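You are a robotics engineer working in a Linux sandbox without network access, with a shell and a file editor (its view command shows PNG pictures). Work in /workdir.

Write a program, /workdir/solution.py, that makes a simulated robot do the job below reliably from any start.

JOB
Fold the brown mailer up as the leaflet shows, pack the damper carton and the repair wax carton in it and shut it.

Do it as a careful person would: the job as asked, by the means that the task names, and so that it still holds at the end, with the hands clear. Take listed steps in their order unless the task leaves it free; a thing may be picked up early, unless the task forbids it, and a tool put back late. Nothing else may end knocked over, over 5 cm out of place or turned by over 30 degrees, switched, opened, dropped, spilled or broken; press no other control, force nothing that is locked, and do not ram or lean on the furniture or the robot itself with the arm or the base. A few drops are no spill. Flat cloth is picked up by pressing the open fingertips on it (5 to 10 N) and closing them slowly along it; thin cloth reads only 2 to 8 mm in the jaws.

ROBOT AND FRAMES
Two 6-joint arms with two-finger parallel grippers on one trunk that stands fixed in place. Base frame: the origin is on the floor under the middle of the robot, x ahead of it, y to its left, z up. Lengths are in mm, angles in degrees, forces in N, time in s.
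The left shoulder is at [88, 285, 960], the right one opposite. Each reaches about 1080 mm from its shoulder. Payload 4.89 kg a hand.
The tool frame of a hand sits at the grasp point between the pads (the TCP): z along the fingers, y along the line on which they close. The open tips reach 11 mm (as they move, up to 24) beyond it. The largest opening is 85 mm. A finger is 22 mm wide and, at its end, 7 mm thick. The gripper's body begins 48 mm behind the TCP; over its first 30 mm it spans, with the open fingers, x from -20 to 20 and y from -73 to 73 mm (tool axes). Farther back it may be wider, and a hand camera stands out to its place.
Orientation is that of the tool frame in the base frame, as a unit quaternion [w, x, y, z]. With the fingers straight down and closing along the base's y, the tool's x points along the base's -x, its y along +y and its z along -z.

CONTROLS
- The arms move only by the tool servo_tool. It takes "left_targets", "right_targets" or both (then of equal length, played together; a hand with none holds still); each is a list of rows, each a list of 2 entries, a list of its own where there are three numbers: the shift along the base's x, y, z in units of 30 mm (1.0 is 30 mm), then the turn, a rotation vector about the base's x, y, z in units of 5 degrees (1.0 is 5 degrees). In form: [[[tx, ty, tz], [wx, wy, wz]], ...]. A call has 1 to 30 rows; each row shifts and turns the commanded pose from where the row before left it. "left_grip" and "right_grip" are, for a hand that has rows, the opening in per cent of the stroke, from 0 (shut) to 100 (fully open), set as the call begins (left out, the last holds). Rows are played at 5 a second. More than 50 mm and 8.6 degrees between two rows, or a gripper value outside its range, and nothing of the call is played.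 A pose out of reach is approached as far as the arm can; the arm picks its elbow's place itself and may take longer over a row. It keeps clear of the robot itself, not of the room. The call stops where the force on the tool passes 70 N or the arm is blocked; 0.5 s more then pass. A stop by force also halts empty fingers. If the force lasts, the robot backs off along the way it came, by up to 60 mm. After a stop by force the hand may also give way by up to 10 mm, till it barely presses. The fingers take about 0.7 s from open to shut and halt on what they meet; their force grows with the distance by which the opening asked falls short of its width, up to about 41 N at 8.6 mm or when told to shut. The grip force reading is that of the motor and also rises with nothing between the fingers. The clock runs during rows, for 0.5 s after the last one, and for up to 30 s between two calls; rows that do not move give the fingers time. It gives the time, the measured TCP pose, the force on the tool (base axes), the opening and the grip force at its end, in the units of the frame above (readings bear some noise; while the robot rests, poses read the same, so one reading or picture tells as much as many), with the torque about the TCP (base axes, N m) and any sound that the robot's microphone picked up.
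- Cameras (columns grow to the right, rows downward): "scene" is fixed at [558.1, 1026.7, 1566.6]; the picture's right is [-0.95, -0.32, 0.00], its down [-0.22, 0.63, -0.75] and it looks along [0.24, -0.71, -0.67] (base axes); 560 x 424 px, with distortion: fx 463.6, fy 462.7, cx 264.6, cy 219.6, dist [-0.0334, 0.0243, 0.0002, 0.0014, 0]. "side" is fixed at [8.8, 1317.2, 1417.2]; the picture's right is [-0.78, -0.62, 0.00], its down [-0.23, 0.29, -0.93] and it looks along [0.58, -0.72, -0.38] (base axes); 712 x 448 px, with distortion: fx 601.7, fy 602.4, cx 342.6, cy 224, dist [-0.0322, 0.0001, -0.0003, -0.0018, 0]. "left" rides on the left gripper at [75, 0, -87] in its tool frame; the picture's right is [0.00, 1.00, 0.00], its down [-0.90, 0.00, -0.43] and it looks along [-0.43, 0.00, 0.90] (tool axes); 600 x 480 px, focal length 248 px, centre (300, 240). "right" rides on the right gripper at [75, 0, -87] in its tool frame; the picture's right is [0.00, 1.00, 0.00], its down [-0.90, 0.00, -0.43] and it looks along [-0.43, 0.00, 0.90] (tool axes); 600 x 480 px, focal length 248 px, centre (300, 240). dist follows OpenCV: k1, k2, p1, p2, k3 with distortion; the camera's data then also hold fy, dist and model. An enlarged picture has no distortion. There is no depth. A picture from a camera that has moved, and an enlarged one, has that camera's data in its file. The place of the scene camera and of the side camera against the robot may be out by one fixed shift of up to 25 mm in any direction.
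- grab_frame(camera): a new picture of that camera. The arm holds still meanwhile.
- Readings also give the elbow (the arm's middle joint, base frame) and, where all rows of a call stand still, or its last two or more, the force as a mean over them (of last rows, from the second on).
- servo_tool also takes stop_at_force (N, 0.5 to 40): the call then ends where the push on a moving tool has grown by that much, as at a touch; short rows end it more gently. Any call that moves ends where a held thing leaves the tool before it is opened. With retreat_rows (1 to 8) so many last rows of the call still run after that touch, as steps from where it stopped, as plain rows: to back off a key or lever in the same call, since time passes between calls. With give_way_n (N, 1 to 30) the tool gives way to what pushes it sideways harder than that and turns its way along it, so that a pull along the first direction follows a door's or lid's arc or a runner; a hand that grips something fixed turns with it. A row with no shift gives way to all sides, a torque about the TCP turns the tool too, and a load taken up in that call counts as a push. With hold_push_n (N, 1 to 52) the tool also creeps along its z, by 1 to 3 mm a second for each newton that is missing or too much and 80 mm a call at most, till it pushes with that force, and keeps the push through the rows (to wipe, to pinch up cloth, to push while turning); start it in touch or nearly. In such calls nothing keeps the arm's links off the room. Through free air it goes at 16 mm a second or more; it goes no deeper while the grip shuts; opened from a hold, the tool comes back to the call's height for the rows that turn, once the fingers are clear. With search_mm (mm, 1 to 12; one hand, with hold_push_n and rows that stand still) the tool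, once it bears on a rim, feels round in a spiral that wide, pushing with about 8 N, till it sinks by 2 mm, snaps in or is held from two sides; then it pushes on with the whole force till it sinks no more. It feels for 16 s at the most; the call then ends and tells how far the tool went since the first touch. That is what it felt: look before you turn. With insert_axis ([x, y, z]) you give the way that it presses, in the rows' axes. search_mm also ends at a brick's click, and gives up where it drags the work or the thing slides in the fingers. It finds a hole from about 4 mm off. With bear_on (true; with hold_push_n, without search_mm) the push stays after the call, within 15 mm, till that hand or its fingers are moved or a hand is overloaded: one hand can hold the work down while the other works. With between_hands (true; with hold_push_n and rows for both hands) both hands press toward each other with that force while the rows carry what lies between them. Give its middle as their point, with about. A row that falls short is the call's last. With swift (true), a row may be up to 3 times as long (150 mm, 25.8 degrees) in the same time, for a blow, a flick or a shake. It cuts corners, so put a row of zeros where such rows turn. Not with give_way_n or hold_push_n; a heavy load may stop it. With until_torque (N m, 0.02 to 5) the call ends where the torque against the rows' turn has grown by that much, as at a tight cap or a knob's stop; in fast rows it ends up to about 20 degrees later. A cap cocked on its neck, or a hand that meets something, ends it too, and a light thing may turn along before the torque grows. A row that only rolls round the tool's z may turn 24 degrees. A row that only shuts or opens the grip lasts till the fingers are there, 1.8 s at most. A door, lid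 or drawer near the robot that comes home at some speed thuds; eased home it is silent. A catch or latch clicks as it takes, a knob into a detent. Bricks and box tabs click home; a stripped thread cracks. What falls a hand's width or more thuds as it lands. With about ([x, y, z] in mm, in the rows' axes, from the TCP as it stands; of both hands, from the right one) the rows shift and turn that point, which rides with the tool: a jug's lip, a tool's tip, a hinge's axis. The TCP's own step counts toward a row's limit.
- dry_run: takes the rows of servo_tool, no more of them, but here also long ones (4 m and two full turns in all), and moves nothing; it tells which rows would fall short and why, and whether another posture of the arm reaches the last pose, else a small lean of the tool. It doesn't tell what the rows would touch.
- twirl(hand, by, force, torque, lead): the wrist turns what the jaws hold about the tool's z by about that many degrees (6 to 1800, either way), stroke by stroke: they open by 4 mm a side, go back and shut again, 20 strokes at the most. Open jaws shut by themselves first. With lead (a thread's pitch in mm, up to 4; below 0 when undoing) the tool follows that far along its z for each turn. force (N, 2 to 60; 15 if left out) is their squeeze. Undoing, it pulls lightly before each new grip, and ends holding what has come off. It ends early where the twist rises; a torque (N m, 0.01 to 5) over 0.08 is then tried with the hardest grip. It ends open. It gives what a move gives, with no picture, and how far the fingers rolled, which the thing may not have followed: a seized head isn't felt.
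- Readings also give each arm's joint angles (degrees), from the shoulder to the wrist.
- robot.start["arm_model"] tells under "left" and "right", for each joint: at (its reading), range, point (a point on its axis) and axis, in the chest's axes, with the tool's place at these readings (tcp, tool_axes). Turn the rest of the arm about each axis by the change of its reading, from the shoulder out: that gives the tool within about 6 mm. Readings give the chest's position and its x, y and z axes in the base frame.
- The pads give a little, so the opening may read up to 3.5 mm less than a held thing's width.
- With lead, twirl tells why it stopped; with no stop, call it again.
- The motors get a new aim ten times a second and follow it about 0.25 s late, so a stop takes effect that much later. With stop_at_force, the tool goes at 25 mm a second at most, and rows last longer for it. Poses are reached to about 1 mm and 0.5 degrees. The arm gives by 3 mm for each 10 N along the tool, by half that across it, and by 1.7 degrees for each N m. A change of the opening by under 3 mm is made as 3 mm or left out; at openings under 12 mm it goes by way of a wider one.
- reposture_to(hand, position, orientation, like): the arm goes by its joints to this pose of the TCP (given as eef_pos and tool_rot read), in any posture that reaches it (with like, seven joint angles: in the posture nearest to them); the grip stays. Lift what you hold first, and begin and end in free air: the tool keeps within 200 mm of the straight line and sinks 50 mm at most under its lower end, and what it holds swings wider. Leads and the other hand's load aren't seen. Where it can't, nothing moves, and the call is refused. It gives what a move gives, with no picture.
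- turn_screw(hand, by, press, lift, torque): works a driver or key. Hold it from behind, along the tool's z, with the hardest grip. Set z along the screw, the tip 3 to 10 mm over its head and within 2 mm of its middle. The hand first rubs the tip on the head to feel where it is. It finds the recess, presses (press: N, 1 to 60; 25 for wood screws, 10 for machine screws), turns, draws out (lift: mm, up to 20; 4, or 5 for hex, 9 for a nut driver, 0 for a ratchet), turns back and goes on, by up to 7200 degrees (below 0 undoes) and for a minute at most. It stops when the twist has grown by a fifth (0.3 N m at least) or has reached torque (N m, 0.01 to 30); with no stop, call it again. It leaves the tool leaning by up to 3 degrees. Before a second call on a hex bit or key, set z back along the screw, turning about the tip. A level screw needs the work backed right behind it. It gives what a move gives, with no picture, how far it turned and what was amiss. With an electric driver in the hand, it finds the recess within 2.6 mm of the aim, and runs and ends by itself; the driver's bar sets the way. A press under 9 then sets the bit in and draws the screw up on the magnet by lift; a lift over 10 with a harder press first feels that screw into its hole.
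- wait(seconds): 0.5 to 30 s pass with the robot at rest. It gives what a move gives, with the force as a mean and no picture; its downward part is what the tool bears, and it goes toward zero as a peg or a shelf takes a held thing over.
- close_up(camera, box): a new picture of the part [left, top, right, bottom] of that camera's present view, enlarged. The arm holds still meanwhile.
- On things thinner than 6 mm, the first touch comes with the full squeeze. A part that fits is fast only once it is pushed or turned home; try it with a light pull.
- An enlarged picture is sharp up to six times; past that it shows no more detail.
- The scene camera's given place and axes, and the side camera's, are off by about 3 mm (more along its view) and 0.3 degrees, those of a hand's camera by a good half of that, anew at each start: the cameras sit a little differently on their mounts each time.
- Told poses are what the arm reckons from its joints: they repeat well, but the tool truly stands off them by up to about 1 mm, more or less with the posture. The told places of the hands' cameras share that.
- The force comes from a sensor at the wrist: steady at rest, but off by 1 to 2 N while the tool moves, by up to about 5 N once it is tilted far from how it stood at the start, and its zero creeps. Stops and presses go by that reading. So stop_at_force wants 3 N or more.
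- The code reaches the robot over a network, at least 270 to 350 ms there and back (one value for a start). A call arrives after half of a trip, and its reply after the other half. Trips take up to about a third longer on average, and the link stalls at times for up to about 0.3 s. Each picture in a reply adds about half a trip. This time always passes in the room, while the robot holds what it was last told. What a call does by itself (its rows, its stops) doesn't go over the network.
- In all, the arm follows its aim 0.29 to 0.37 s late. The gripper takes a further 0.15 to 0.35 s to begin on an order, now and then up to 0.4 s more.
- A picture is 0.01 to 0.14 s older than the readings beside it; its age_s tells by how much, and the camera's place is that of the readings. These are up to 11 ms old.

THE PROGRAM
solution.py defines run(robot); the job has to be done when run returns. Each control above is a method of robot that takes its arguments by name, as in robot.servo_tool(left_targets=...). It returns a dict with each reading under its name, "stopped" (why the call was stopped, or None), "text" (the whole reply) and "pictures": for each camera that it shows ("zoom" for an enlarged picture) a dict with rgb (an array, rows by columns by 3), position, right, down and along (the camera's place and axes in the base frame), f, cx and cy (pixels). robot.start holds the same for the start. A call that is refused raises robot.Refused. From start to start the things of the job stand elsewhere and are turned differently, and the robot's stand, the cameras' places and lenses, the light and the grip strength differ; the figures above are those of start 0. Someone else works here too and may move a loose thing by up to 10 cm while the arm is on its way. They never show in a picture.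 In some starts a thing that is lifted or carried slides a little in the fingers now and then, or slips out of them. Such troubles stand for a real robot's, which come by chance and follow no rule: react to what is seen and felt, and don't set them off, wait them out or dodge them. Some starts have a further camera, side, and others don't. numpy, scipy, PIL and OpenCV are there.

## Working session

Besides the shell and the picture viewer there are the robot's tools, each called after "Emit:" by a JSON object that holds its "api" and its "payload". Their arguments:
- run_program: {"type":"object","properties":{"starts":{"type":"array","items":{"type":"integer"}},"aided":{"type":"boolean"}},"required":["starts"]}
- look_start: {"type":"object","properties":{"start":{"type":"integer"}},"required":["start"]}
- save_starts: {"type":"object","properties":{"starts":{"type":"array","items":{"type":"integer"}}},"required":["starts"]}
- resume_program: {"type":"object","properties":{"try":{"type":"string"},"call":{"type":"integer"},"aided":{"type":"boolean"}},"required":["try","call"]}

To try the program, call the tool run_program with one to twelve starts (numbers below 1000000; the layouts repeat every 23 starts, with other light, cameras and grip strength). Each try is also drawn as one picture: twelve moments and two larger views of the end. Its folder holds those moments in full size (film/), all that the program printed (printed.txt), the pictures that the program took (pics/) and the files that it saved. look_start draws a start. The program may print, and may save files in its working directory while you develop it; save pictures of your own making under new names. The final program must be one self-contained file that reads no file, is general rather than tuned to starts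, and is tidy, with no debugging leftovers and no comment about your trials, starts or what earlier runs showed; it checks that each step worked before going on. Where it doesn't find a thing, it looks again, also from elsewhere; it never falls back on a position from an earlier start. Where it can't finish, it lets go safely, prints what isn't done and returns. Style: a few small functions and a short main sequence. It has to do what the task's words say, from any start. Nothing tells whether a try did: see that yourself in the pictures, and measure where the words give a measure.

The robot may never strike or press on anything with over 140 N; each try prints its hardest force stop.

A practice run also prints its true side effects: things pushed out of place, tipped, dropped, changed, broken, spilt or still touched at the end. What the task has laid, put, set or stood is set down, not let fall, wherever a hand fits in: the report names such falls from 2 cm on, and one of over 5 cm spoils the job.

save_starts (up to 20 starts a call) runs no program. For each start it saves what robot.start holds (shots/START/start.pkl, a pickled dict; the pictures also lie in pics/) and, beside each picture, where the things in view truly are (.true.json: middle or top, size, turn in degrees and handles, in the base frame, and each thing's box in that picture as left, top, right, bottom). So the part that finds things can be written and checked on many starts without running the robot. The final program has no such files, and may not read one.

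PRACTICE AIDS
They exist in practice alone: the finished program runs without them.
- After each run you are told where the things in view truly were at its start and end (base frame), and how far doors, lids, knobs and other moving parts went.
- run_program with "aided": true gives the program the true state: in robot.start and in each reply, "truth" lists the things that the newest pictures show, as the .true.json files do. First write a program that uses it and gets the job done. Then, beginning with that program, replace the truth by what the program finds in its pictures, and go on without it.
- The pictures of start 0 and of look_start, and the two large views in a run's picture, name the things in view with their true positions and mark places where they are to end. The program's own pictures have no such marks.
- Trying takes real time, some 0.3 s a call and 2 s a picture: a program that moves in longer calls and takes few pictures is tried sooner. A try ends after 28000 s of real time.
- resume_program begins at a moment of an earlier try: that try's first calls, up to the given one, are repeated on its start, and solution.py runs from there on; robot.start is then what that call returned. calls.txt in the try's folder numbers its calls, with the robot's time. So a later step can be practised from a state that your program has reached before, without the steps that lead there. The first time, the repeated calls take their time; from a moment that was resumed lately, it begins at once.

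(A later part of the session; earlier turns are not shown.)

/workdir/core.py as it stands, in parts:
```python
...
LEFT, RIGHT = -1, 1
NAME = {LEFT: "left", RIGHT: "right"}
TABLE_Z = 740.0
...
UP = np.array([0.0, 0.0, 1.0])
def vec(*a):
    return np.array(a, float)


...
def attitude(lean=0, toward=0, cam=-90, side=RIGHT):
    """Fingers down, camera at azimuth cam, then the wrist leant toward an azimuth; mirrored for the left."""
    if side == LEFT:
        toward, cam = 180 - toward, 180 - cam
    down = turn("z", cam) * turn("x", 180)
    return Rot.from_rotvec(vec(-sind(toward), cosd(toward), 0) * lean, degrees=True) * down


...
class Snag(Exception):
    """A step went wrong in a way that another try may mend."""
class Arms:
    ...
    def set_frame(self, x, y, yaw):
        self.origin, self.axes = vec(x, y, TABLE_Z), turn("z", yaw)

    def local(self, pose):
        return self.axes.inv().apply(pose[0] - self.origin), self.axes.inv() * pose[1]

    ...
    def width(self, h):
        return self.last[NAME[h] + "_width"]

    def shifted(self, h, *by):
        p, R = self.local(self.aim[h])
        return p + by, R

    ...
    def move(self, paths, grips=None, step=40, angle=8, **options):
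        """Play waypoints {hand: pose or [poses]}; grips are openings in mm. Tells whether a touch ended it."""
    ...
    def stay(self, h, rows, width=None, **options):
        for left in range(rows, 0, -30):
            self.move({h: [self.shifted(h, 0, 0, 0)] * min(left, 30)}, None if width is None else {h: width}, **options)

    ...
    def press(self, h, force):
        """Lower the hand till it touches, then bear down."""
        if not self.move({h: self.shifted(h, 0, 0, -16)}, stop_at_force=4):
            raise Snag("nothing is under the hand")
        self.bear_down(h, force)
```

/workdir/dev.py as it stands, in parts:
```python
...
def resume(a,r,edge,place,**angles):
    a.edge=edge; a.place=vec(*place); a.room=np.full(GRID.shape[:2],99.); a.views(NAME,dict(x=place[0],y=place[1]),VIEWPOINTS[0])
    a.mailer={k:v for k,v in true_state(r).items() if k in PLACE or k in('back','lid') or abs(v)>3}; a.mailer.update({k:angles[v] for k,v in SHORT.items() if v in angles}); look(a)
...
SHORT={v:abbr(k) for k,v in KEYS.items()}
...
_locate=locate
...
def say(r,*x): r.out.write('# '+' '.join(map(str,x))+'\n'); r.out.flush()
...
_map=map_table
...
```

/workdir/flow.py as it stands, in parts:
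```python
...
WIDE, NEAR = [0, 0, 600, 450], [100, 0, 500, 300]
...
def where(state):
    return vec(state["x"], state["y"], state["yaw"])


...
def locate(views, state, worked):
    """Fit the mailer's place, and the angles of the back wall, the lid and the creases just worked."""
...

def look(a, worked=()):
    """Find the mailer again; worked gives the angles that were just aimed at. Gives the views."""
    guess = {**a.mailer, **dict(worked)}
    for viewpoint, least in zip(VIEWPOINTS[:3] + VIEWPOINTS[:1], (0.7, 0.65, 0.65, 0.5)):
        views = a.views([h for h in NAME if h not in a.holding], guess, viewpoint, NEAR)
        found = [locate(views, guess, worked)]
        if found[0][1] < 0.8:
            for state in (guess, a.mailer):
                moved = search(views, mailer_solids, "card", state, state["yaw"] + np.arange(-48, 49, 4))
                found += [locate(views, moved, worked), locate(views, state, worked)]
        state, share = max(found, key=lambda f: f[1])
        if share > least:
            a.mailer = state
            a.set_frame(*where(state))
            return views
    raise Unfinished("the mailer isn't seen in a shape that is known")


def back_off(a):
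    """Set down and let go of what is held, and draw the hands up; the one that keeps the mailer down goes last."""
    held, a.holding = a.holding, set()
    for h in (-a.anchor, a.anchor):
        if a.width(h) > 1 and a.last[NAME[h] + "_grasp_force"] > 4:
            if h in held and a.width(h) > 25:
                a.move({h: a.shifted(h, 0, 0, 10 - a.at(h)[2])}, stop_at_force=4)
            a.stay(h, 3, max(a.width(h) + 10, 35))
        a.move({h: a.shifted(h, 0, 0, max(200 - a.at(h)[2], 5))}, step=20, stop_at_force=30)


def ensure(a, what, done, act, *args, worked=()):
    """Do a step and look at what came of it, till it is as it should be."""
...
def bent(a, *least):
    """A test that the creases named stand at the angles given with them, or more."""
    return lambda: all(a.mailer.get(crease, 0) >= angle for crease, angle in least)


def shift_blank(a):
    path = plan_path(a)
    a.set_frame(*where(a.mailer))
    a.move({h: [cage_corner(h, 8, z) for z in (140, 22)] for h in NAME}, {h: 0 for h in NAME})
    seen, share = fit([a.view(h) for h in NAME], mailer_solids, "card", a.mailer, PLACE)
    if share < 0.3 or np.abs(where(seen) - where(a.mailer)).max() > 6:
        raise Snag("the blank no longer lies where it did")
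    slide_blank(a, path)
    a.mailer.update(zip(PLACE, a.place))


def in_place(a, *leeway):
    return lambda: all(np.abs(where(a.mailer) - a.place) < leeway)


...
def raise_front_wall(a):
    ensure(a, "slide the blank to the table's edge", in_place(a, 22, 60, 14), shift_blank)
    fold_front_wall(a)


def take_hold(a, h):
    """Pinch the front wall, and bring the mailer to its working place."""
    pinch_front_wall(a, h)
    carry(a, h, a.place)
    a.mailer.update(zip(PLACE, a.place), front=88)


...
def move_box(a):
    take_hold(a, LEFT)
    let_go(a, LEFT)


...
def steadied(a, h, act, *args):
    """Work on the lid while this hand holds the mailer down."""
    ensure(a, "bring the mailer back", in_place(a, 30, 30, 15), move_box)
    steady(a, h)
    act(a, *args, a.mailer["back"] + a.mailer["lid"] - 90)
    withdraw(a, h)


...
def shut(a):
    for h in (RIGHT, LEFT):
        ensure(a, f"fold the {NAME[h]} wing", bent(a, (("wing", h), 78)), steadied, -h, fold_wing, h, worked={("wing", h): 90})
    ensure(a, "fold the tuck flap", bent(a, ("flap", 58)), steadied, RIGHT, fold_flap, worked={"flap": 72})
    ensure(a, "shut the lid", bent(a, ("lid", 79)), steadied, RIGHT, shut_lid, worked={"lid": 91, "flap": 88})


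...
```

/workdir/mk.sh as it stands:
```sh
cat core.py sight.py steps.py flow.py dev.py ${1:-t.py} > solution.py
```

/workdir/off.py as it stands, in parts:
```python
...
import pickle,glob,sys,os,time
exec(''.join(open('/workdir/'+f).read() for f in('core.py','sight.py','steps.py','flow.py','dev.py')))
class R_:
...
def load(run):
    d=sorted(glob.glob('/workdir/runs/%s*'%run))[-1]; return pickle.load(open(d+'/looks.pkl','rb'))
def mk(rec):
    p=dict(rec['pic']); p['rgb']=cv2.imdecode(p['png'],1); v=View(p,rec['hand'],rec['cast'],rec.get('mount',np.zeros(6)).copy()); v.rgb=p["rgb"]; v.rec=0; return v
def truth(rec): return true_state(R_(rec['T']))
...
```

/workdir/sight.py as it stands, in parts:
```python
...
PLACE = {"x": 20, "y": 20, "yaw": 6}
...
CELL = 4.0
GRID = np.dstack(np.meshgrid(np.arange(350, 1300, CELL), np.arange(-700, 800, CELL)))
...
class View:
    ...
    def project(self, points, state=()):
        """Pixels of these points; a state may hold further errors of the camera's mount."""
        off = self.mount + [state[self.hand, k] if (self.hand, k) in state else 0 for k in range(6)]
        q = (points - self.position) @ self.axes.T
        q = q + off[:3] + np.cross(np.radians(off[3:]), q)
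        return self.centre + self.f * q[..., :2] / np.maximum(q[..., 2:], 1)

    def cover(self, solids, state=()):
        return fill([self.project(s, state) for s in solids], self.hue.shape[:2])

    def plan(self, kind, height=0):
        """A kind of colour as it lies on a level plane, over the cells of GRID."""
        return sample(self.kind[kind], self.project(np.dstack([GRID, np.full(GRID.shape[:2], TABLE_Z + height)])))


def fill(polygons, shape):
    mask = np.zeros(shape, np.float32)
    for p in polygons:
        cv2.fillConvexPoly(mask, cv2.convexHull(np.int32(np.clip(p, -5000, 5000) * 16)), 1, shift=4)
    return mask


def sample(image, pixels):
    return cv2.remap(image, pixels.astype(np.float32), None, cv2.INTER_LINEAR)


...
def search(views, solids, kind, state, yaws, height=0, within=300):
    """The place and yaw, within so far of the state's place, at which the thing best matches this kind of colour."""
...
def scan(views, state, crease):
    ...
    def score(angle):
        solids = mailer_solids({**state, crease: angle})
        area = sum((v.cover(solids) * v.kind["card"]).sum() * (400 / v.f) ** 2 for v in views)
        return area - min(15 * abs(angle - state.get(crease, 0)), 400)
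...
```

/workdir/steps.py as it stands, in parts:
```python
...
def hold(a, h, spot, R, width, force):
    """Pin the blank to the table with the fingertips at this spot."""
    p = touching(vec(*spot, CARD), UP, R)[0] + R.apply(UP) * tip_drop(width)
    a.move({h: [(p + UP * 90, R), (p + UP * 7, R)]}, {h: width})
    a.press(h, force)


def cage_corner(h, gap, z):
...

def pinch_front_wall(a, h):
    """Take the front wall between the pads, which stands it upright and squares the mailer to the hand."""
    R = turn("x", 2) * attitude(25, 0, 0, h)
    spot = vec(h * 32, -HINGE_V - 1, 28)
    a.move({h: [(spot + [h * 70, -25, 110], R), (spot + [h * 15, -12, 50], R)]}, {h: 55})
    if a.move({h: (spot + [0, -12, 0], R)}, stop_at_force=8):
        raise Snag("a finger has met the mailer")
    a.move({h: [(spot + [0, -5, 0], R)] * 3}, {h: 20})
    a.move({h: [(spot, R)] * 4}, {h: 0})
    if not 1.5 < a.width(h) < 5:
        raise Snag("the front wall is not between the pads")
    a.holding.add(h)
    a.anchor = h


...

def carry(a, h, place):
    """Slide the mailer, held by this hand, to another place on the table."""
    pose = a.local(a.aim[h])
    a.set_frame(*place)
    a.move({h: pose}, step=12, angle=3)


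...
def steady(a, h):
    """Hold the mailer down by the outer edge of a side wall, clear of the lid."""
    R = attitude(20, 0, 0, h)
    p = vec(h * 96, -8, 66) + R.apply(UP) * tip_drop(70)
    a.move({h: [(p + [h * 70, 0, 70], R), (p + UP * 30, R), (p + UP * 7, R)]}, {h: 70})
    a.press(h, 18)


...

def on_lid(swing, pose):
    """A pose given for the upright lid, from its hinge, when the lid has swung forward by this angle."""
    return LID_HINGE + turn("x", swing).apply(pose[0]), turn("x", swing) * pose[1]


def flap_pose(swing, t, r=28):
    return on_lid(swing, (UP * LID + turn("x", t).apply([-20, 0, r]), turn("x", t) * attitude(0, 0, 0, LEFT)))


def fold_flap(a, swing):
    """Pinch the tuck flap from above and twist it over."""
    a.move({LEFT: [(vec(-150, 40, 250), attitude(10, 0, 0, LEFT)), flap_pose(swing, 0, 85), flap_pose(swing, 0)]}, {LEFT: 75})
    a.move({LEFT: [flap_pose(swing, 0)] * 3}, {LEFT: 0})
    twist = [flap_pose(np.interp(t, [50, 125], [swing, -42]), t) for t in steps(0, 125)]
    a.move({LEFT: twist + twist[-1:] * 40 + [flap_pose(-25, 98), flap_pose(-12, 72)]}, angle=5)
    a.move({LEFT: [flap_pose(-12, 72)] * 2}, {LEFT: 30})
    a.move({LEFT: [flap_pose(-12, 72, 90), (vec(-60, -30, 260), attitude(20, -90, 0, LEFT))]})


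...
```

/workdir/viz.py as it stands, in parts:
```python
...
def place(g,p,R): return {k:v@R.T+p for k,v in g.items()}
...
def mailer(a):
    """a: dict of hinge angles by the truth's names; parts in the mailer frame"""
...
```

View /workdir/m.png

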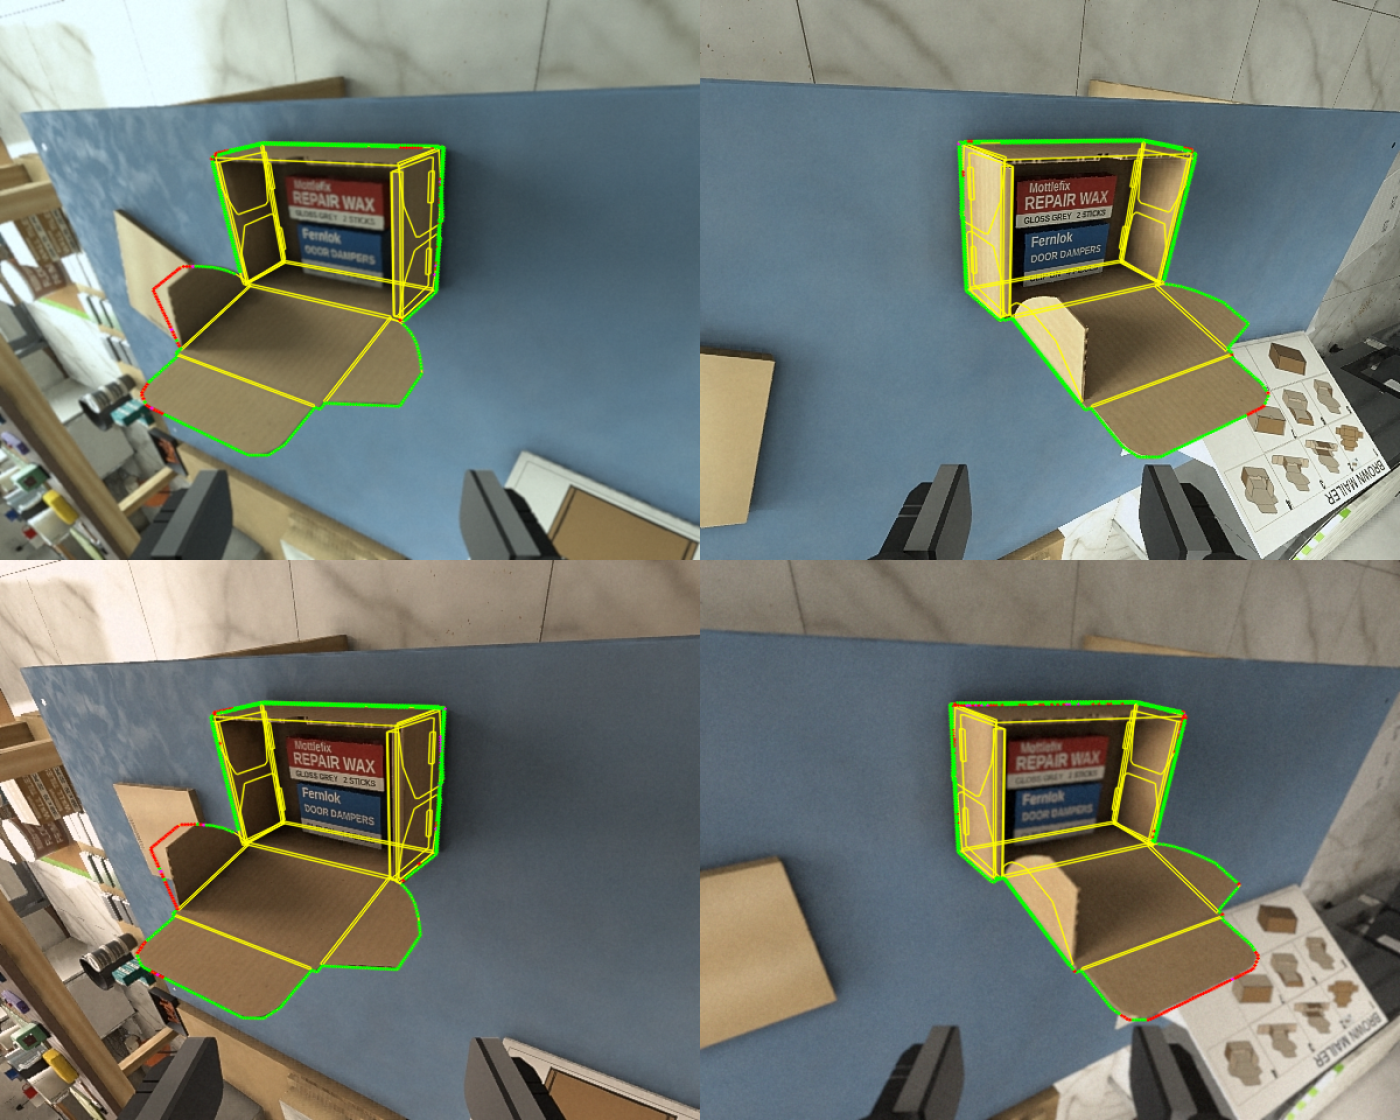

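```bash
cd /workdir && cp sight.py old/sight.py && cp flow.py old/flow.py && python3 - <<'E'
s=open('sight.py').read()
s=s.replace('''        return sample(self.kind[kind], self.project(np.dstack([GRID, np.full(GRID.shape[:2], TABLE_Z + height)])))
''','''        return sample(self.kind[kind], self.project(np.dstack([GRID, np.full(GRID.shape[:2], TABLE_Z + height)])))

    def set_backdrop(self, room):
        """Card colour is a sure sign of the mailer only in front of table that is known to be bare."""
        rows, columns = np.indices(self.hue.shape[:2])
        rays = np.dstack([columns - self.centre[0], rows - self.centre[1], np.full(rows.shape, self.f)]) @ self.axes
        spots = self.position[:2] + rays[..., :2] * (TABLE_Z - self.position[2]) / np.minimum(rays[..., 2:], -1)
        self.kind["mailer"] = np.minimum(self.kind["card"], sample(room, (spots - GRID[0, 0]) / CELL) > 20)
''')
s=s.replace('''(v.cover(solids) * v.kind["card"]).sum()''','''(v.cover(solids) * v.kind["mailer"]).sum()''')
open('sight.py','w').write(s)
s=open('flow.py').read()
s=s.replace('''guess, viewpoint, NEAR)
''','''guess, viewpoint, NEAR)
        for view in views:
            view.set_backdrop(a.room)
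''')
open('flow.py','w').write(s)
E
cat > w2.py <<'E'
from off import *
from multiprocessing import Pool
cv2.setNumThreads(1)
class A: pass
def job(d):
    REC,LOOKS=pickle.load(open(d+'/looks.pkl','rb')); a=A(); k=[i for i,r in enumerate(REC) if r['mailer']][0]
    a.mailer=REC[k]['mailer']; _map(a,[mk(r) for r in REC[k-8:k]]); out=[]; seen=set(); n=0
    for l in LOOKS:
        key=tuple(l['views'])
        if key in seen or not l['worked']: continue
        seen.add(key); vs=[mk(REC[i]) for i in l['views']]; t=truth(REC[l['views'][0]]); n+=1
        for v in vs: v.set_backdrop(a.room)
        st,q=_locate(vs,l['state'],l['worked']); o,oq=l['out']
        for w in set(l['worked'])|{'back','lid'}:
            if w in t and w in st and (abs(st[w]-o[w])>4 or abs(st[w]-t[w])>14): out.append('%s true %.0f old %.0f new %.0f (q%.2f>%.2f)'%(SHORT[w],t[w],o[w],st[w],oq,q))
    return d[5:]+' %d '%n+'; '.join(out)
with Pool(8) as p:
    for x in p.map(job,sorted(glob.glob('runs/05[235]_start*'))): print(x)
E
nproc; time python3 w2.py
```

```text
2multiprocessing.pool.RemoteTraceback: 
"""
Traceback (most recent call last):
  File "/workdir/w2.py", line 7, in job
    a.mailer=REC[k]['mailer']; _map(a,[mk(r) for r in REC[k-8:k]]); out=[]; seen=set(); n=0
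                               ^^^^
NameError: name '_map' is not defined. Did you mean: 'map'?
"""

The above exception was the direct cause of the following exception:

Traceback (most recent call last):
  File "/workdir/w2.py", line 18, in <module>
    for x in p.map(job,sorted(glob.glob('runs/05[235]_start*'))): print(x)
             ~~~~~^^^^^^^^^^^^^^^^^^^^^^^^^^^^^^^^^^^^^^^^^^^^^^
NameError: name '_map' is not defined

real	0m0.731s
user	0m0.646s
sys	0m0.336s
```

```bash
cd /workdir && sed -i 's/^from off import \*/exec(open("off.py").read())/; s/Pool(8)/Pool(2)/' w2.py && time python3 w2.py
```

```text
052_start0 13 
052_start12 13 
052_start16 13 
052_start2 13 
053_start3 14 
053_start4 13 
053_start5 13 
053_start6 13 
053_start8 13 
053_start9 9 
055_start1 13 
055_start10 13 
055_start13 13 rlw true 91 old 65 new 89 (q0.93>0.93); rlw true 94 old 73 new 89 (q0.93>0.92); rlw true 94 old 64 new 89 (q0.94>0.94); rlw true 94 old 62 new 87 (q0.92>0.93)
055_start14 13 
055_start15 14 
055_start18 13 
055_start22 13 rlw true 92 old 69 new 99 (q0.87>0.88); rlw true 93 old 68 new 98 (q0.89>0.89); rlw true 93 old 76 new 99 (q0.90>0.91); rlw true 94 old 78 new 99 (q0.84>0.85)
055_start7 13 rlw true 88 old 86 new 91 (q0.91>0.91)
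real	2m20.954s
user	4m36.325s
sys	0m0.846s
```

```bash
cd /workdir && sed -i 's/bent(a, (("wing", h), 78))/bent(a, (("wing", h), 70))/' flow.py && cat > w3.py <<'E'
import pickle,glob,numpy as np
for d in sorted(glob.glob('runs/04[3-6]_*')+glob.glob('runs/05[2-9]_*')+glob.glob('runs/06*')):
    try: L=pickle.load(open(d+'/log.pkl','rb'))
    except Exception: continue
    out=[]; 
    for (n0,t0,r0,T0),(n1,t1,r1,T1) in zip(L,L[1:]):
        for k in T1:
            if k in T0 and 'now' not in T1[k] and 'inside' not in k:
                e=np.linalg.norm(np.subtract(T1[k]['centre'],T0[k]['centre']))
                if e>14 and not (k=='brown mailer' and t1 in('slide_blank','carry','lift_side','lift_back_wall')) and not (k.endswith('carton') and (t1 in('put_in','drag','push_back') or r1['right_grasp_force']>3)): out.append('%d %s %s %.0f'%(n1,t1,k[:6],e))
    print(d[5:],L[-1][0],out[:8])
E
python3 w3.py
```

```text
043_start11 166 []
043_start7 37 ['22 look brown  16', '22 look spares 54']
044_start11 395 ['27 fold_back_wall brown  14', '297 fold_wing brown  15', '349 shut_lid brown  18']
044_start7 282 ['28 fold_back_wall brown  16', '47 fold_back_wall brown  17', '49 fold_back_wall brown  17']
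045_start17 336 ['27 fold_back_wall brown  16', '46 fold_back_wall brown  16']
045_start19 286 ['28 fold_back_wall brown  16']
045_start22 310 ['28 fold_back_wall brown  14', '215 pick brown  43', '215 pick damper 27', '224 back_off repair 15']
046_start1 231 []
046_start12 49 []
046_start22 268 ['254 roll_side brown  17', '255 let_go brown  15', '257 look brown  148', '260 look brown  42', '263 look brown  83', '266 back_off brown  885', '267 back_off brown  338']
052_start0 313 []
052_start12 321 []
052_start16 320 []
052_start2 315 []
053_start3 340 []
053_start4 315 []
053_start5 316 []
053_start6 313 []
053_start8 330 []
053_start9 297 []
054_start9 124 ['50 back_off damper 59']
055_start1 332 []
055_start10 328 []
055_start13 321 []
055_start14 317 []
055_start15 340 ['248 pick repair 30']
055_start18 323 []
055_start22 335 []
055_start7 326 []
```

```bash
cd /workdir && grep -n 'wing", h), 7' flow.py | cut -c1-160; grep -n 'set_backdrop' sight.py flow.py; grep -n -E 'look|fold_back_wa|crease' runs/055_start7/trace.txt | sed -n 1,22p | cut -c1-170; tail -5 runs/055_start7/calls.txt; sed -n 55,62p runs/055_start7/calls.txt | cut -c1-150
```

```text
368:        ensure(a, f"fold the {NAME[h]} wing", bent(a, (("wing", h), 70)), steadied, -h, fold_wing, h, worked={("wing", h): 90})
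sight.py:98:    def set_backdrop(self, room):
flow.py:102:            view.set_backdrop(a.room)
26:24 look L(-195,-16,287) R(196,-16,288)F0,0,2 
27:25 look 
28:26 look 
29:# 26 look err -0.0,0.6,0.3 q0.95 
43:40 look L(-195,-17,286) R(195,-16,286)w85F-1,-1,3 M=2,1,2y0t0
44:41 look 
45:42 look 
46:# 42 look err -0.3,0.5,0.1 q0.94 bw24
50:46 fold_back_wa L(-58,244,10)F-3,2,-1 R(19,-12,9)w67F3,0,27 fw=0
51:47 fold_back_wa L(-50,-11,86)F-3,5,-1 R(20,-12,10)w66F4,2,27 bw=133 l=7 M=1,2,1y-2t0
52:48 crease L(-32,23,46)F-2,3,4 R(20,-12,10)w66F4,1,28 rbe=-5 bw=137 l=2 lbe=-5
53:49 crease L(-32,10,23)F-2,8,23 R(20,-12,10)w66F2,3,27 rbe=-78 bw=161 l=-27 lbe=-77 tf=0
54:50 crease L(-33,10,23)F-2,8,23 R(20,-12,10)w66F2,3,26 rbe=-79 l=-28
55:51 crease L(-33,30,47)F-1,3,-1 R(20,-12,9)w66F3,2,27 rbe=-45 bw=133 l=-12 lbe=-44
56:52 fold_back_wa L(-51,101,51)F-2,3,-1 R(20,-12,9)w66F4,2,27 bw=96 l=-11
57:53 fold_back_wa L(-191,131,102)F-2,3,-2 R(20,-12,9)w66F4,2,29 M=1,1,1y-2t0
58:54 fold_back_wa L(-191,131,101)F-2,3,-2 R(20,-42,55)w65  !stopped in row 2 (right hand): the held thing left the tool; the commanded pose is now the measured one
59:55 fold_back_wa L(-191,131,101)F-2,3,-1 R(19,-41,64)w65F0,1,2 
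60:56 look L(-196,-19,283) R(195,-16,287)w65F-1,0,2 M=1,2,1y-2t0
61:57 look 
62:58 look 
63:# 58 look err -0.5,0.5,0.2 q0.89 bw96 l-11 lbe-44 rbe-45
324 781.2 s servo_tool
325 782.7 s servo_tool
326 786.3 s servo_tool
327 786.5 s close_up
328 787.1 s close_up
55 128.1 s servo_tool
56 130.7 s servo_tool
57 131.0 s close_up
58 131.5 s close_up
59 136.0 s servo_tool
60 138.6 s servo_tool
61 140.2 s servo_tool
62 142.4 s servo_tool
```

```bash
cd /workdir && cp core.py sight.py steps.py flow.py old/ && python3 - <<'E'
def sub(f,*pairs):
    s=open(f).read()
    for a,b in pairs:
        assert s.count(a)==1,(f,a,s.count(a)); s=s.replace(a,b)
    open(f,'w').write(s)
sub('flow.py',
('''                moved = search(views, mailer_solids, "card", state, state["yaw"] + np.arange(-48, 49, 4))
                found += [locate(views, moved, worked), locate(views, state, worked)]
''','''                found += [locate(views, search_near(views, state), worked), locate(views, state, worked)]
'''),
('''def look(a, worked=()):''','''def search_near(views, state):
    return search(views, mailer_solids, "card", state, state["yaw"] + np.arange(-48, 49, 4))


def look(a, worked=()):'''),
('''def back_off(a):''','''def check_place(a):
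    """With a hand at the mailer, make sure that it wasn't moved while the arm was on its way."""
    views = [a.view(h) for h in NAME]
    seen, share = fit(views, mailer_solids, "card", a.mailer, PLACE)
    if share < 0.8:
        elsewhere, better = fit(views, mailer_solids, "card", search_near(views, a.mailer), PLACE)
        seen = elsewhere if better > share + 0.1 else seen
    if np.abs(where(seen) - where(a.mailer)).max() > 7:
        raise Snag("the mailer no longer lies where it did")


def back_off(a):'''),
('''    seen, share = fit([a.view(h) for h in NAME], mailer_solids, "card", a.mailer, PLACE)
    if share < 0.3 or np.abs(where(seen) - where(a.mailer)).max() > 6:
        raise Snag("the blank no longer lies where it did")
''','''    check_place(a)
'''),
('''    ensure(a, "slide the blank to the table's edge", in_place(a, 22, 60, 14), shift_blank)
''','''    ensure(a, "bring the mailer back to the table's edge", in_place(a, 22, 60, 14), tow)
'''),
('''    pinch_front_wall(a, h)
    carry(a, h, a.place)
    a.mailer.update(zip(PLACE, a.place), front=88)
''','''    pinch_front_wall(a, h)
    a.mailer["front"] = 88
    carry(a, h)
'''),
('''    act(a, *args, a.mailer["back"] + a.mailer["lid"] - 90)
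''','''    act(a, *args, lid_swing(a))
'''))
sub('steps.py',
('''    a.move({h: [(p + UP * 90, R), (p + UP * 7, R)]}, {h: width})
    a.press(h, force)
''','''    a.move({h: [(p + UP * 90, R), (p + UP * 7, R)]}, {h: width})
    check_place(a)
    a.press(h, force)
'''),
('''        raise Snag("a finger has met the mailer")
''','''        raise Snag("a finger has met the mailer")
    check_place(a)
'''),
('''    a.move({h: [(spot, R)] * 4}, {h: 0})
    if not 1.5 < a.width(h) < 5:
        raise Snag("the front wall is not between the pads")
    a.holding.add(h)
    a.anchor = h
''','''    pinch(a, h, (spot, R))
    a.holding.add(h)
    a.anchor = h
'''),
('''def pinch_front_wall(a, h):''','''def pinch(a, h, pose):
    a.move({h: [pose] * 4}, {h: 0})
    if not 1.5 < a.width(h) < 5:
        raise Snag("the card is not between the pads")


def pinch_front_wall(a, h):'''),
('''def carry(a, h, place):
    """Slide the mailer, held by this hand, to another place on the table."""
    pose = a.local(a.aim[h])
    a.set_frame(*place)
    a.move({h: pose}, step=12, angle=3)
''','''def carry(a, h):
    """Slide the mailer, held by this hand, to its working place."""
    pose = a.local(a.aim[h])
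    a.set_frame(*a.place)
    a.move({h: pose}, step=12, angle=3)
    a.mailer.update(zip(PLACE, a.place))
'''),
('''(p + UP * 30, R), (p + UP * 7, R)]}, {h: 70})
''','''(p + UP * 30, R), (p + UP * 7, R)]}, {h: 70})
    check_place(a)
'''),
('''def on_lid(swing, pose):''','''def lid_swing(a):
    return a.mailer["back"] + a.mailer["lid"] - 90


def on_lid(swing, pose):'''),
('''def fold_flap(a, swing):
    """Pinch the tuck flap from above and twist it over."""
    a.move({LEFT: [(vec(-150, 40, 250), attitude(10, 0, 0, LEFT)), flap_pose(swing, 0, 85), flap_pose(swing, 0)]}, {LEFT: 75})
    a.move({LEFT: [flap_pose(swing, 0)] * 3}, {LEFT: 0})
''','''def pinch_flap(a, swing):
    beside = vec(-150, 40, 250), attitude(10, 0, 0, LEFT)
    a.move({LEFT: [beside, flap_pose(swing, 0, 85), flap_pose(swing, 0)]}, {LEFT: 75})
    pinch(a, LEFT, flap_pose(swing, 0))


def tow(a):
    """Slide the mailer to its working place by the upright flap."""
    pinch_flap(a, lid_swing(a))
    carry(a, LEFT)
    a.stay(LEFT, 3, 60)
    a.move({LEFT: a.shifted(LEFT, 0, 0, 60)})


def fold_flap(a, swing):
    """Pinch the tuck flap from above and twist it over."""
    pinch_flap(a, swing)
'''))
open('dev.py','a').write('''_check=check_place
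def check_place(a):
    global fit
    f0=fit; got=[]
    def f1(*x): got.append(f0(*x)); return got[-1]
    fit=f1
    try: _check(a)
    finally: fit=f0; say(a.robot,a.robot.n,'check',len(REC)-2,sys._getframe(1).f_code.co_name,' | '.join('%s q%.2f'%(np.round(where(s)-where(a.mailer),1),q) for s,q in got))
''')
E
cat > t.py <<'E'
def main(a,r):
    resume(a,r,575,(625,235,-90))
    a.mailer.setdefault('flap',0); home=where(a.mailer)
    for d in ((80,30,20),(60,70,-25)):
        a.place=home+d; tow(a); look(a)
        a.place=home; ensure(a,'x',in_place(a,22,60,14),tow)
    ensure(a, "fold the front wall", bent(a, ("front", 72)), raise_front_wall, worked={"front": 86, **{("front ear", h): -18 for h in NAME}})
    a.place=vec(660,235,-90); move_box(a); look(a)
E
sh mk.sh; python3 -m py_compile solution.py && grep '# place' runs/055_start7/trace.txt
```

```text
# place [628. 200. -90.] 3
# place [663. 280. -90.] 54
# place [663. 235. -90.] 207
```

Emit:
{"api": "resume_program", "payload": {"try": "runs/055_start7", "call": 58, "aided": true}}

```text
start 7: the program crashed; ended at 156 s after 17 calls; force stops 0; side effects: none; picture: runs/056_start7/film.png
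truly, at the start (base frame, mm): brown mailer middle [775.0, 204.0, 741.0], turned -126.0 degrees; damper carton middle [780.0, -50.0, 761.0], turned 143.0 degrees; brown mailer inside top [778.0, 202.0, 743.0], turned -126.0 degrees; repair wax carton middle [732.0, -114.0, 760.0], turned 143.0 degrees; brown mailer front wall middle [704.0, 255.0, 741.0], turned to 0.0 degrees (shut 90.0, open 0.0); brown mailer right inner wall middle [662.0, 46.0, 741.0], turned to 0.0 degrees (shut 90.0, open 0.0); spares board middle [761.0, -75.0, 746.0], turned 143.0 degrees; brown mailer right front ear middle [638.0, 161.0, 741.0], turned to -0.0 degrees (shut 90.0, open 0.0); brown mailer right wall top middle [682.0, 74.0, 741.0], turned to 0.0 degrees (shut 90.0, open 0.0); brown mailer left front ear middle [772.0, 348.0, 741.0], turned to -0.0 degrees (shut 90.0, open 0.0); brown mailer right outer wall middle [702.0, 102.0, 741.0], turned to -0.0 degrees (shut 90.0, open 0.0); brown mailer right back ear middle [779.0, 60.0, 741.0], turned to 0.0 degrees (shut 90.0, open 0.0); brown mailer left outer wall middle [848.0, 305.0, 741.0], turned to -0.0 degrees (shut 90.0, open 0.0); brown mailer left wall top middle [868.0, 334.0, 741.0], turned to 0.0 degrees (shut 90.0, open 0.0); brown mailer right lid wing middle [856.0, 16.0, 741.0], turned to 0.0 degrees (shut 90.0, open 0.0)
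truly, at the end (base frame, mm): brown mailer middle [636.0, 197.0, 741.0], turned -92.0 degrees; damper carton middle [780.0, -50.0, 761.0], turned 143.0 degrees; brown mailer inside top [640.0, 196.0, 743.0], turned -92.0 degrees; repair wax carton middle [732.0, -114.0, 760.0], turned 143.0 degrees; brown mailer right lid wing middle [686.0, 89.0, 859.0], turned to 0.0 degrees (shut 90.0, open 0.0); brown mailer left lid wing middle [695.0, 300.0, 859.0], turned to 0.1 degrees (shut 90.0, open 0.0); brown mailer tuck flap middle [697.0, 194.0, 941.0], turned to 0.4 degrees (shut 90.0, open 0.0); brown mailer lid middle [690.0, 194.0, 859.0], turned to -11.4 degrees (shut 90.0, open 0.0); brown mailer right back ear middle [702.0, 86.0, 773.0], turned to -44.9 degrees (shut 90.0, open 0.0); brown mailer right inner wall middle [628.0, 3.0, 742.0], turned to -0.0 degrees (shut 90.0, open 0.0); brown mailer left inner wall middle [644.0, 391.0, 742.0], turned to 0.0 degrees (shut 90.0, open 0.0); brown mailer left back ear middle [711.0, 302.0, 773.0], turned to -43.9 degrees (shut 90.0, open 0.0); brown mailer right wall top middle [629.0, 37.0, 742.0], turned to 0.0 degrees (shut 90.0, open 0.0); brown mailer left wall top middle [643.0, 356.0, 742.0], turned to 0.0 degrees (shut 90.0, open 0.0); brown mailer right outer wall middle [631.0, 72.0, 742.0], turned to 0.0 degrees (shut 90.0, open 0.0); brown mailer left outer wall middle [641.0, 322.0, 742.0], turned to 0.0 degrees (shut 90.0, open 0.0)
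truly, parts that move: brown mailer front wall turns from 90 (shut) to 0 (open) degrees: 0 at the start, -11.3 to 0 on the way, 0 at the end; brown mailer right inner wall turns from 90 (shut) to 0 (open) degrees: 0 at the start, 0 to 0 on the way, -0 at the end; brown mailer right front ear turns from 90 (shut) to 0 (open) degrees: -0 at the start, -0 to 0.3 on the way, 0.2 at the end; brown mailer right wall top turns from 90 (shut) to 0 (open) degrees: 0 at the start, 0 to 0 on the way, 0 at the end; brown mailer left front ear turns from 90 (shut) to 0 (open) degrees: -0 at the start, -0 to -0 on the way, 0 at the end; brown mailer right outer wall turns from 90 (shut) to 0 (open) degrees: -0 at the start, -0 to 0.1 on the way, 0 at the end; brown mailer right back ear turns from 90 (shut) to 0 (open) degrees: 0 at the start, -78.9 to 0 on the way, -44.9 at the end; brown mailer left outer wall turns from 90 (shut) to 0 (open) degrees: -0 at the start, -0 to 0.2 on the way, 0 at the end
Traceback (most recent call last):
  File "solution.py", line 1195, in run
    try: main(Worker(r),r) if 'main' in globals() else _run(r)
         ~~~~^^^^^^^^^^^^^
  File "solution.py", line 1254, in main
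    resume(a,r,575,(625,235,-90))
    ~~~~~~^^^^^^^^^^^^^^^^^^^^^^^
  File "solution.py", line 1191, in resume
    a.mailer={k:v for k,v in true_state(r).items() if k in PLACE or k in('back','lid') or abs(v)>3}; a.mailer.update({k:angles[v] for k,v in SHORT.items() if v in angles}); look(a)
                                                                                                                                                                             ~~~~^^^
  File "solution.py", line 1228, in look
    try: return _look(a,worked)
                ~~~~~^^^^^^^^^^
  File "solution.py", line 852, in look
    raise Unfinished("the mailer isn't seen in a shape that is known")
<run_path>.Unfinished: the mailer isn't seen in a shape that is known
```

```bash
cd /workdir && cat runs/056_start7/trace.txt | cut -c1-220
```

```text
1 run l=-11 rbe=-45 lbe=-44
2 run 
3 resume L(-195,-16,287) R(196,-15,286)w65F0,0,2 dam:285,155,21 y233 t0 rep:349,107,20 y233 t0 M=38,11,1y-2t0
4 resume 
5 resume 
6 look L(-196,-17,288) R(195,-16,286)w65F-1,1,2 M=0,0,1y-2t0
7 look 
8 look 
9 look L(-91,-35,334) R(91,-34,333)w65 bw=96
10 look 
11 look 
12 look L(-115,-1,328)F-1,2,0 R(116,0,327)w65 
13 look 
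14 look 
15 look L(-195,-16,287) R(195,-16,287)w65F-1,0,3 
16 look 
17 look 
# 17 look err 0.0,0.0,0.0 q0.46 bw96(-96) l-11 lbe-44 rbe-45
```

```bash
cd /workdir && sed -i 's/resume(a,r,575,(625,235,-90))/resume(a,r,578,(628,200,-90),bw=96,l=-11)/' t.py && sh mk.sh
```

```text
(no output)
```

Emit:
{"api": "resume_program", "payload": {"try": "runs/055_start7", "call": 58, "aided": true}}

```text
start 7: the program ran to its end; ended at 284 s after 68 calls; force stops 0; side effects: none; picture: runs/057_start7/film.png
truly, at the start (base frame, mm): brown mailer middle [775.0, 204.0, 741.0], turned -126.0 degrees; damper carton middle [780.0, -50.0, 761.0], turned 143.0 degrees; brown mailer inside top [778.0, 202.0, 743.0], turned -126.0 degrees; repair wax carton middle [732.0, -114.0, 760.0], turned 143.0 degrees; brown mailer front wall middle [704.0, 255.0, 741.0], turned to 0.0 degrees (shut 90.0, open 0.0); brown mailer right inner wall middle [662.0, 46.0, 741.0], turned to 0.0 degrees (shut 90.0, open 0.0); spares board middle [761.0, -75.0, 746.0], turned 143.0 degrees; brown mailer right front ear middle [638.0, 161.0, 741.0], turned to -0.0 degrees (shut 90.0, open 0.0); brown mailer right wall top middle [682.0, 74.0, 741.0], turned to 0.0 degrees (shut 90.0, open 0.0); brown mailer left front ear middle [772.0, 348.0, 741.0], turned to -0.0 degrees (shut 90.0, open 0.0); brown mailer right outer wall middle [702.0, 102.0, 741.0], turned to -0.0 degrees (shut 90.0, open 0.0); brown mailer right back ear middle [779.0, 60.0, 741.0], turned to 0.0 degrees (shut 90.0, open 0.0); brown mailer left outer wall middle [848.0, 305.0, 741.0], turned to -0.0 degrees (shut 90.0, open 0.0); brown mailer left wall top middle [868.0, 334.0, 741.0],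 turned to 0.0 degrees (shut 90.0, open 0.0); brown mailer right lid wing middle [856.0, 16.0, 741.0], turned to 0.0 degrees (shut 90.0, open 0.0)
truly, at the end (base frame, mm): brown mailer middle [660.0, 235.0, 741.0], turned -90.0 degrees; damper carton middle [817.0, -63.0, 761.0], turned 127.0 degrees; brown mailer inside top [664.0, 235.0, 743.0], turned -90.0 degrees; repair wax carton middle [754.0, -111.0, 760.0], turned 127.0 degrees; brown mailer right lid wing middle [731.0, 130.0, 858.0], turned to 0.0 degrees (shut 90.0, open 0.0); brown mailer left lid wing middle [731.0, 340.0, 858.0], turned to 0.1 degrees (shut 90.0, open 0.0); brown mailer tuck flap middle [750.0, 235.0, 938.0], turned to 0.7 degrees (shut 90.0, open 0.0); brown mailer right front ear middle [595.0, 121.0, 771.0], turned to -13.7 degrees (shut 90.0, open 0.0); brown mailer left front ear middle [596.0, 350.0, 771.0], turned to -13.7 degrees (shut 90.0, open 0.0); brown mailer lid middle [731.0, 235.0, 858.0], turned to -12.1 degrees (shut 90.0, open 0.0); brown mailer right inner wall middle [659.0, 41.0, 742.0], turned to 0.0 degrees (shut 90.0, open 0.0); brown mailer left inner wall middle [661.0, 429.0, 742.0], turned to 0.0 degrees (shut 90.0, open 0.0); brown mailer right back ear middle [735.0, 127.0, 771.0], turned to -44.8 degrees (shut 90.0, open 0.0); brown mailer left back ear middle [735.0, 343.0, 771.0], turned to -43.8 degrees (shut 90.0, open 0.0); brown mailer right wall top middle [660.0, 75.0, 742.0], turned to 0.1 degrees (shut 90.0, open 0.0); brown mailer left wall top middle [661.0, 395.0, 742.0], turned to 0.0 degrees (shut 90.0, open 0.0)
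truly, parts that move: brown mailer front wall turns from 90 (shut) to 0 (open) degrees: 0 at the start, 0 to 148.7 on the way, 85.5 at the end; brown mailer right inner wall turns from 90 (shut) to 0 (open) degrees: 0 at the start, 0 to 0 on the way, 0 at the end; brown mailer right front ear turns from 90 (shut) to 0 (open) degrees: -0 at the start, -34.2 to 0.3 on the way, -13.7 at the end; brown mailer right wall top turns from 90 (shut) to 0 (open) degrees: 0 at the start, 0 to 0.1 on the way, 0.1 at the end; brown mailer left front ear turns from 90 (shut) to 0 (open) degrees: -0 at the start, -34.2 to 0.1 on the way, -13.7 at the end; brown mailer right outer wall turns from 90 (shut) to 0 (open) degrees: -0 at the start, -0 to 0.3 on the way, 0 at the end; brown mailer right back ear turns from 90 (shut) to 0 (open) degrees: 0 at the start, -44.9 to 0 on the way, -44.8 at the end; brown mailer left outer wall turns from 90 (shut) to 0 (open) degrees: -0 at the start, -0 to -0 on the way, 0 at the end
```

```bash
cd /workdir && grep -v -E '^[0-9]+ (look|check_place) $' runs/057_start7/trace.txt | cut -c1-170
```

```text
1 run l=-11 rbe=-45 lbe=-44
2 run 
3 resume L(-195,-16,287) R(196,-16,286)w65F-1,0,2 dam:250,152,21 y233 t0 rep:314,104,20 y233 t0 M=3,8,1y-2t0
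4 resume 
5 resume 
6 look L(-195,-16,288) R(195,-16,286)w65F0,0,2 M=0,0,1y-2t0
# 8 look err -0.6,-0.8,0.5 q0.77 l-11 lbe-44 rbe-45
9 pinch_flap L(-20,67,202)w75 R(196,-8,286)w65F-1,0,2 bw=96 M=0,1,1y-0t0
10 pinch L(-20,67,202)w3 R(196,-8,286)w65F-1,0,2 tf=2 bw=95 M=1,1,1y-0t0
11 carry L(-20,67,201)w3 dam:307,7,21 y199 t0 rep:334,-68,20 y199 t0 tf=5 l=-9 bw=90 M=0,-11,2y-0t0
12 tow L(-20,67,201)w60 R(186,-160,286)w65F-1,0,3 tf=1 l=-10
13 tow L(-20,66,262)w60 
14 look L(-195,-17,288)w60 R(195,-17,286)w65F0,0,2 M=3,-10,2y18t0
# 16 look err -0.4,-0.2,0.2 q0.80 bw90 l-10 lbe-44 rbe-45
17 pinch_flap L(-20,81,200)w75 M=0,0,2y-0t0
18 pinch L(-20,81,199)w3 R(181,-65,286)w65F0,1,3 dam:308,17,21 y199 t0 M=0,-1,2y-0t0
19 carry L(-21,81,200)w3F-1,1,1 R(163,69,286)w65F0,0,3 tf=-4 l=-13 bw=98 M=1,17,2y-0t0
20 tow L(-21,81,200)w60 tf=-1 l=-14 bw=96 M=0,17,2y-0t0
21 tow L(-20,80,260)w60 R(163,69,286)w65F0,0,2 
22 look L(-196,-16,288)w60 R(195,-16,287)w65F-1,1,2 M=0,17,2y-2t0
# 24 look err -0.3,-0.8,0.5 q0.80 bw96 l-14 lbe-44 rbe-45
25 pinch_flap L(-20,74,200)w75 M=0,1,2y-0t0
26 pinch L(-20,74,201)w3 R(195,-26,287)w65F-1,0,2 tf=1 l=-13 bw=94 M=1,1,2y-0t0
27 carry L(-20,74,201)w3 l=-12 bw=93 M=1,0,2y-0t0
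28 tow L(-20,74,201)w60 
29 tow L(-20,74,260)w60 R(270,52,287)w65F-1,0,2 
30 look L(-195,-16,288)w60 R(194,-16,287)w65F0,0,2 M=1,0,2y-27t0
# 32 look err 0.4,-1.7,0.4 q0.76 bw93 l-12 lbe-44 rbe-45
33 pinch_flap L(-20,78,200)w75 R(180,73,287)w65F-1,1,2 M=-1,2,2y-1t0
34 pinch L(-20,79,200)w3 R(180,73,286)w65F-1,1,3 bw=92 M=0,1,2y-1t0
35 carry L(-21,78,200)w3 R(123,49,286)w65F-1,1,3 M=0,1,2y-0t0
36 tow L(-21,78,200)w60 R(123,49,286)w65F-1,1,3 
37 tow L(-20,79,260)w60 R(123,49,286)w65F-1,1,3 
38 look L(-195,-16,288)w60 R(194,-16,286)w65F-1,0,2 M=0,1,2y-2t0
# 40 look err -0.4,-0.5,0.4 q0.79 bw92 l-12 lbe-44 rbe-45
41 fold_front_w L(-90,0,111) R(60,-150,70) M=1,1,2y-1t0
42 hold L(-62,16,14) 
# 44 check 12 hold [-0.6  0.5 -0.2] q0.63 | [ 202.8 -146.6    3.1] q0.04
45 hold L(-62,16,5) 
46 hold L(-62,16,4)F1,-6,31 M=1,1,1y-1t0
47 fold_front_w L(-62,16,4)F2,-6,31 R(31,-105,-26) 
48 fold_front_w L(-62,16,4)F1,-5,31 R(32,-26,41)F2,-2,4 fw=129 M=0,1,1y-1t0
49 crease L(-62,16,4)F1,-5,31 R(31,-20,43)F0,-2,3 fw=134
50 crease L(-62,16,4)F1,-5,33 R(31,-11,31)F2,-2,15 fw=149 lfe=-34 rfe=-34
51 crease L(-62,16,4)F2,-6,33 R(33,-30,45)F1,-1,1 fw=126 lfe=-14 rfe=-14
52 fold_front_w L(-62,16,4)F2,-6,33 R(32,-130,100) fw=86
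53 fold_front_w L(-82,-4,100) R(200,-60,130) fw=85 M=-1,-1,1y-1t0
54 look L(-196,-16,287) R(195,-17,286)F-1,0,2 M=-1,-1,1y-2t0
# 56 look err -0.5,-1.7,0.0 q0.81 fw85 bw92 l-12 lfe-14 lbe-44 rfe-14 rbe-45
57 pinch_front_ L(-47,-70,78)w55 M=0,1,1y-1t0
58 pinch_front_ L(-32,-70,28)w55 
# 60 check 16 pinch_front_wall [ 0.7 -0.1 -0.2] q0.68 | [ 2.4  2.1 -0.7] q0.62
61 pinch_front_ L(-32,-63,28)w20 
62 pinch L(-32,-58,28)w3 fw=88 M=0,0,2y0t0
63 carry L(-32,-57,28)w3 bw=89
64 let_go L(-32,-57,28)w40 fw=86 M=0,0,1y0t0
65 let_go L(-142,-68,139)w40F0,2,-1 
66 look L(-195,-16,287)w40 R(195,-17,287)F0,0,2 
# 68 look err -0.2,-1.1,0.6 q0.88 fw86 bw89 l-12 lfe-14 lbe-44 rfe-14 rbe-45
```

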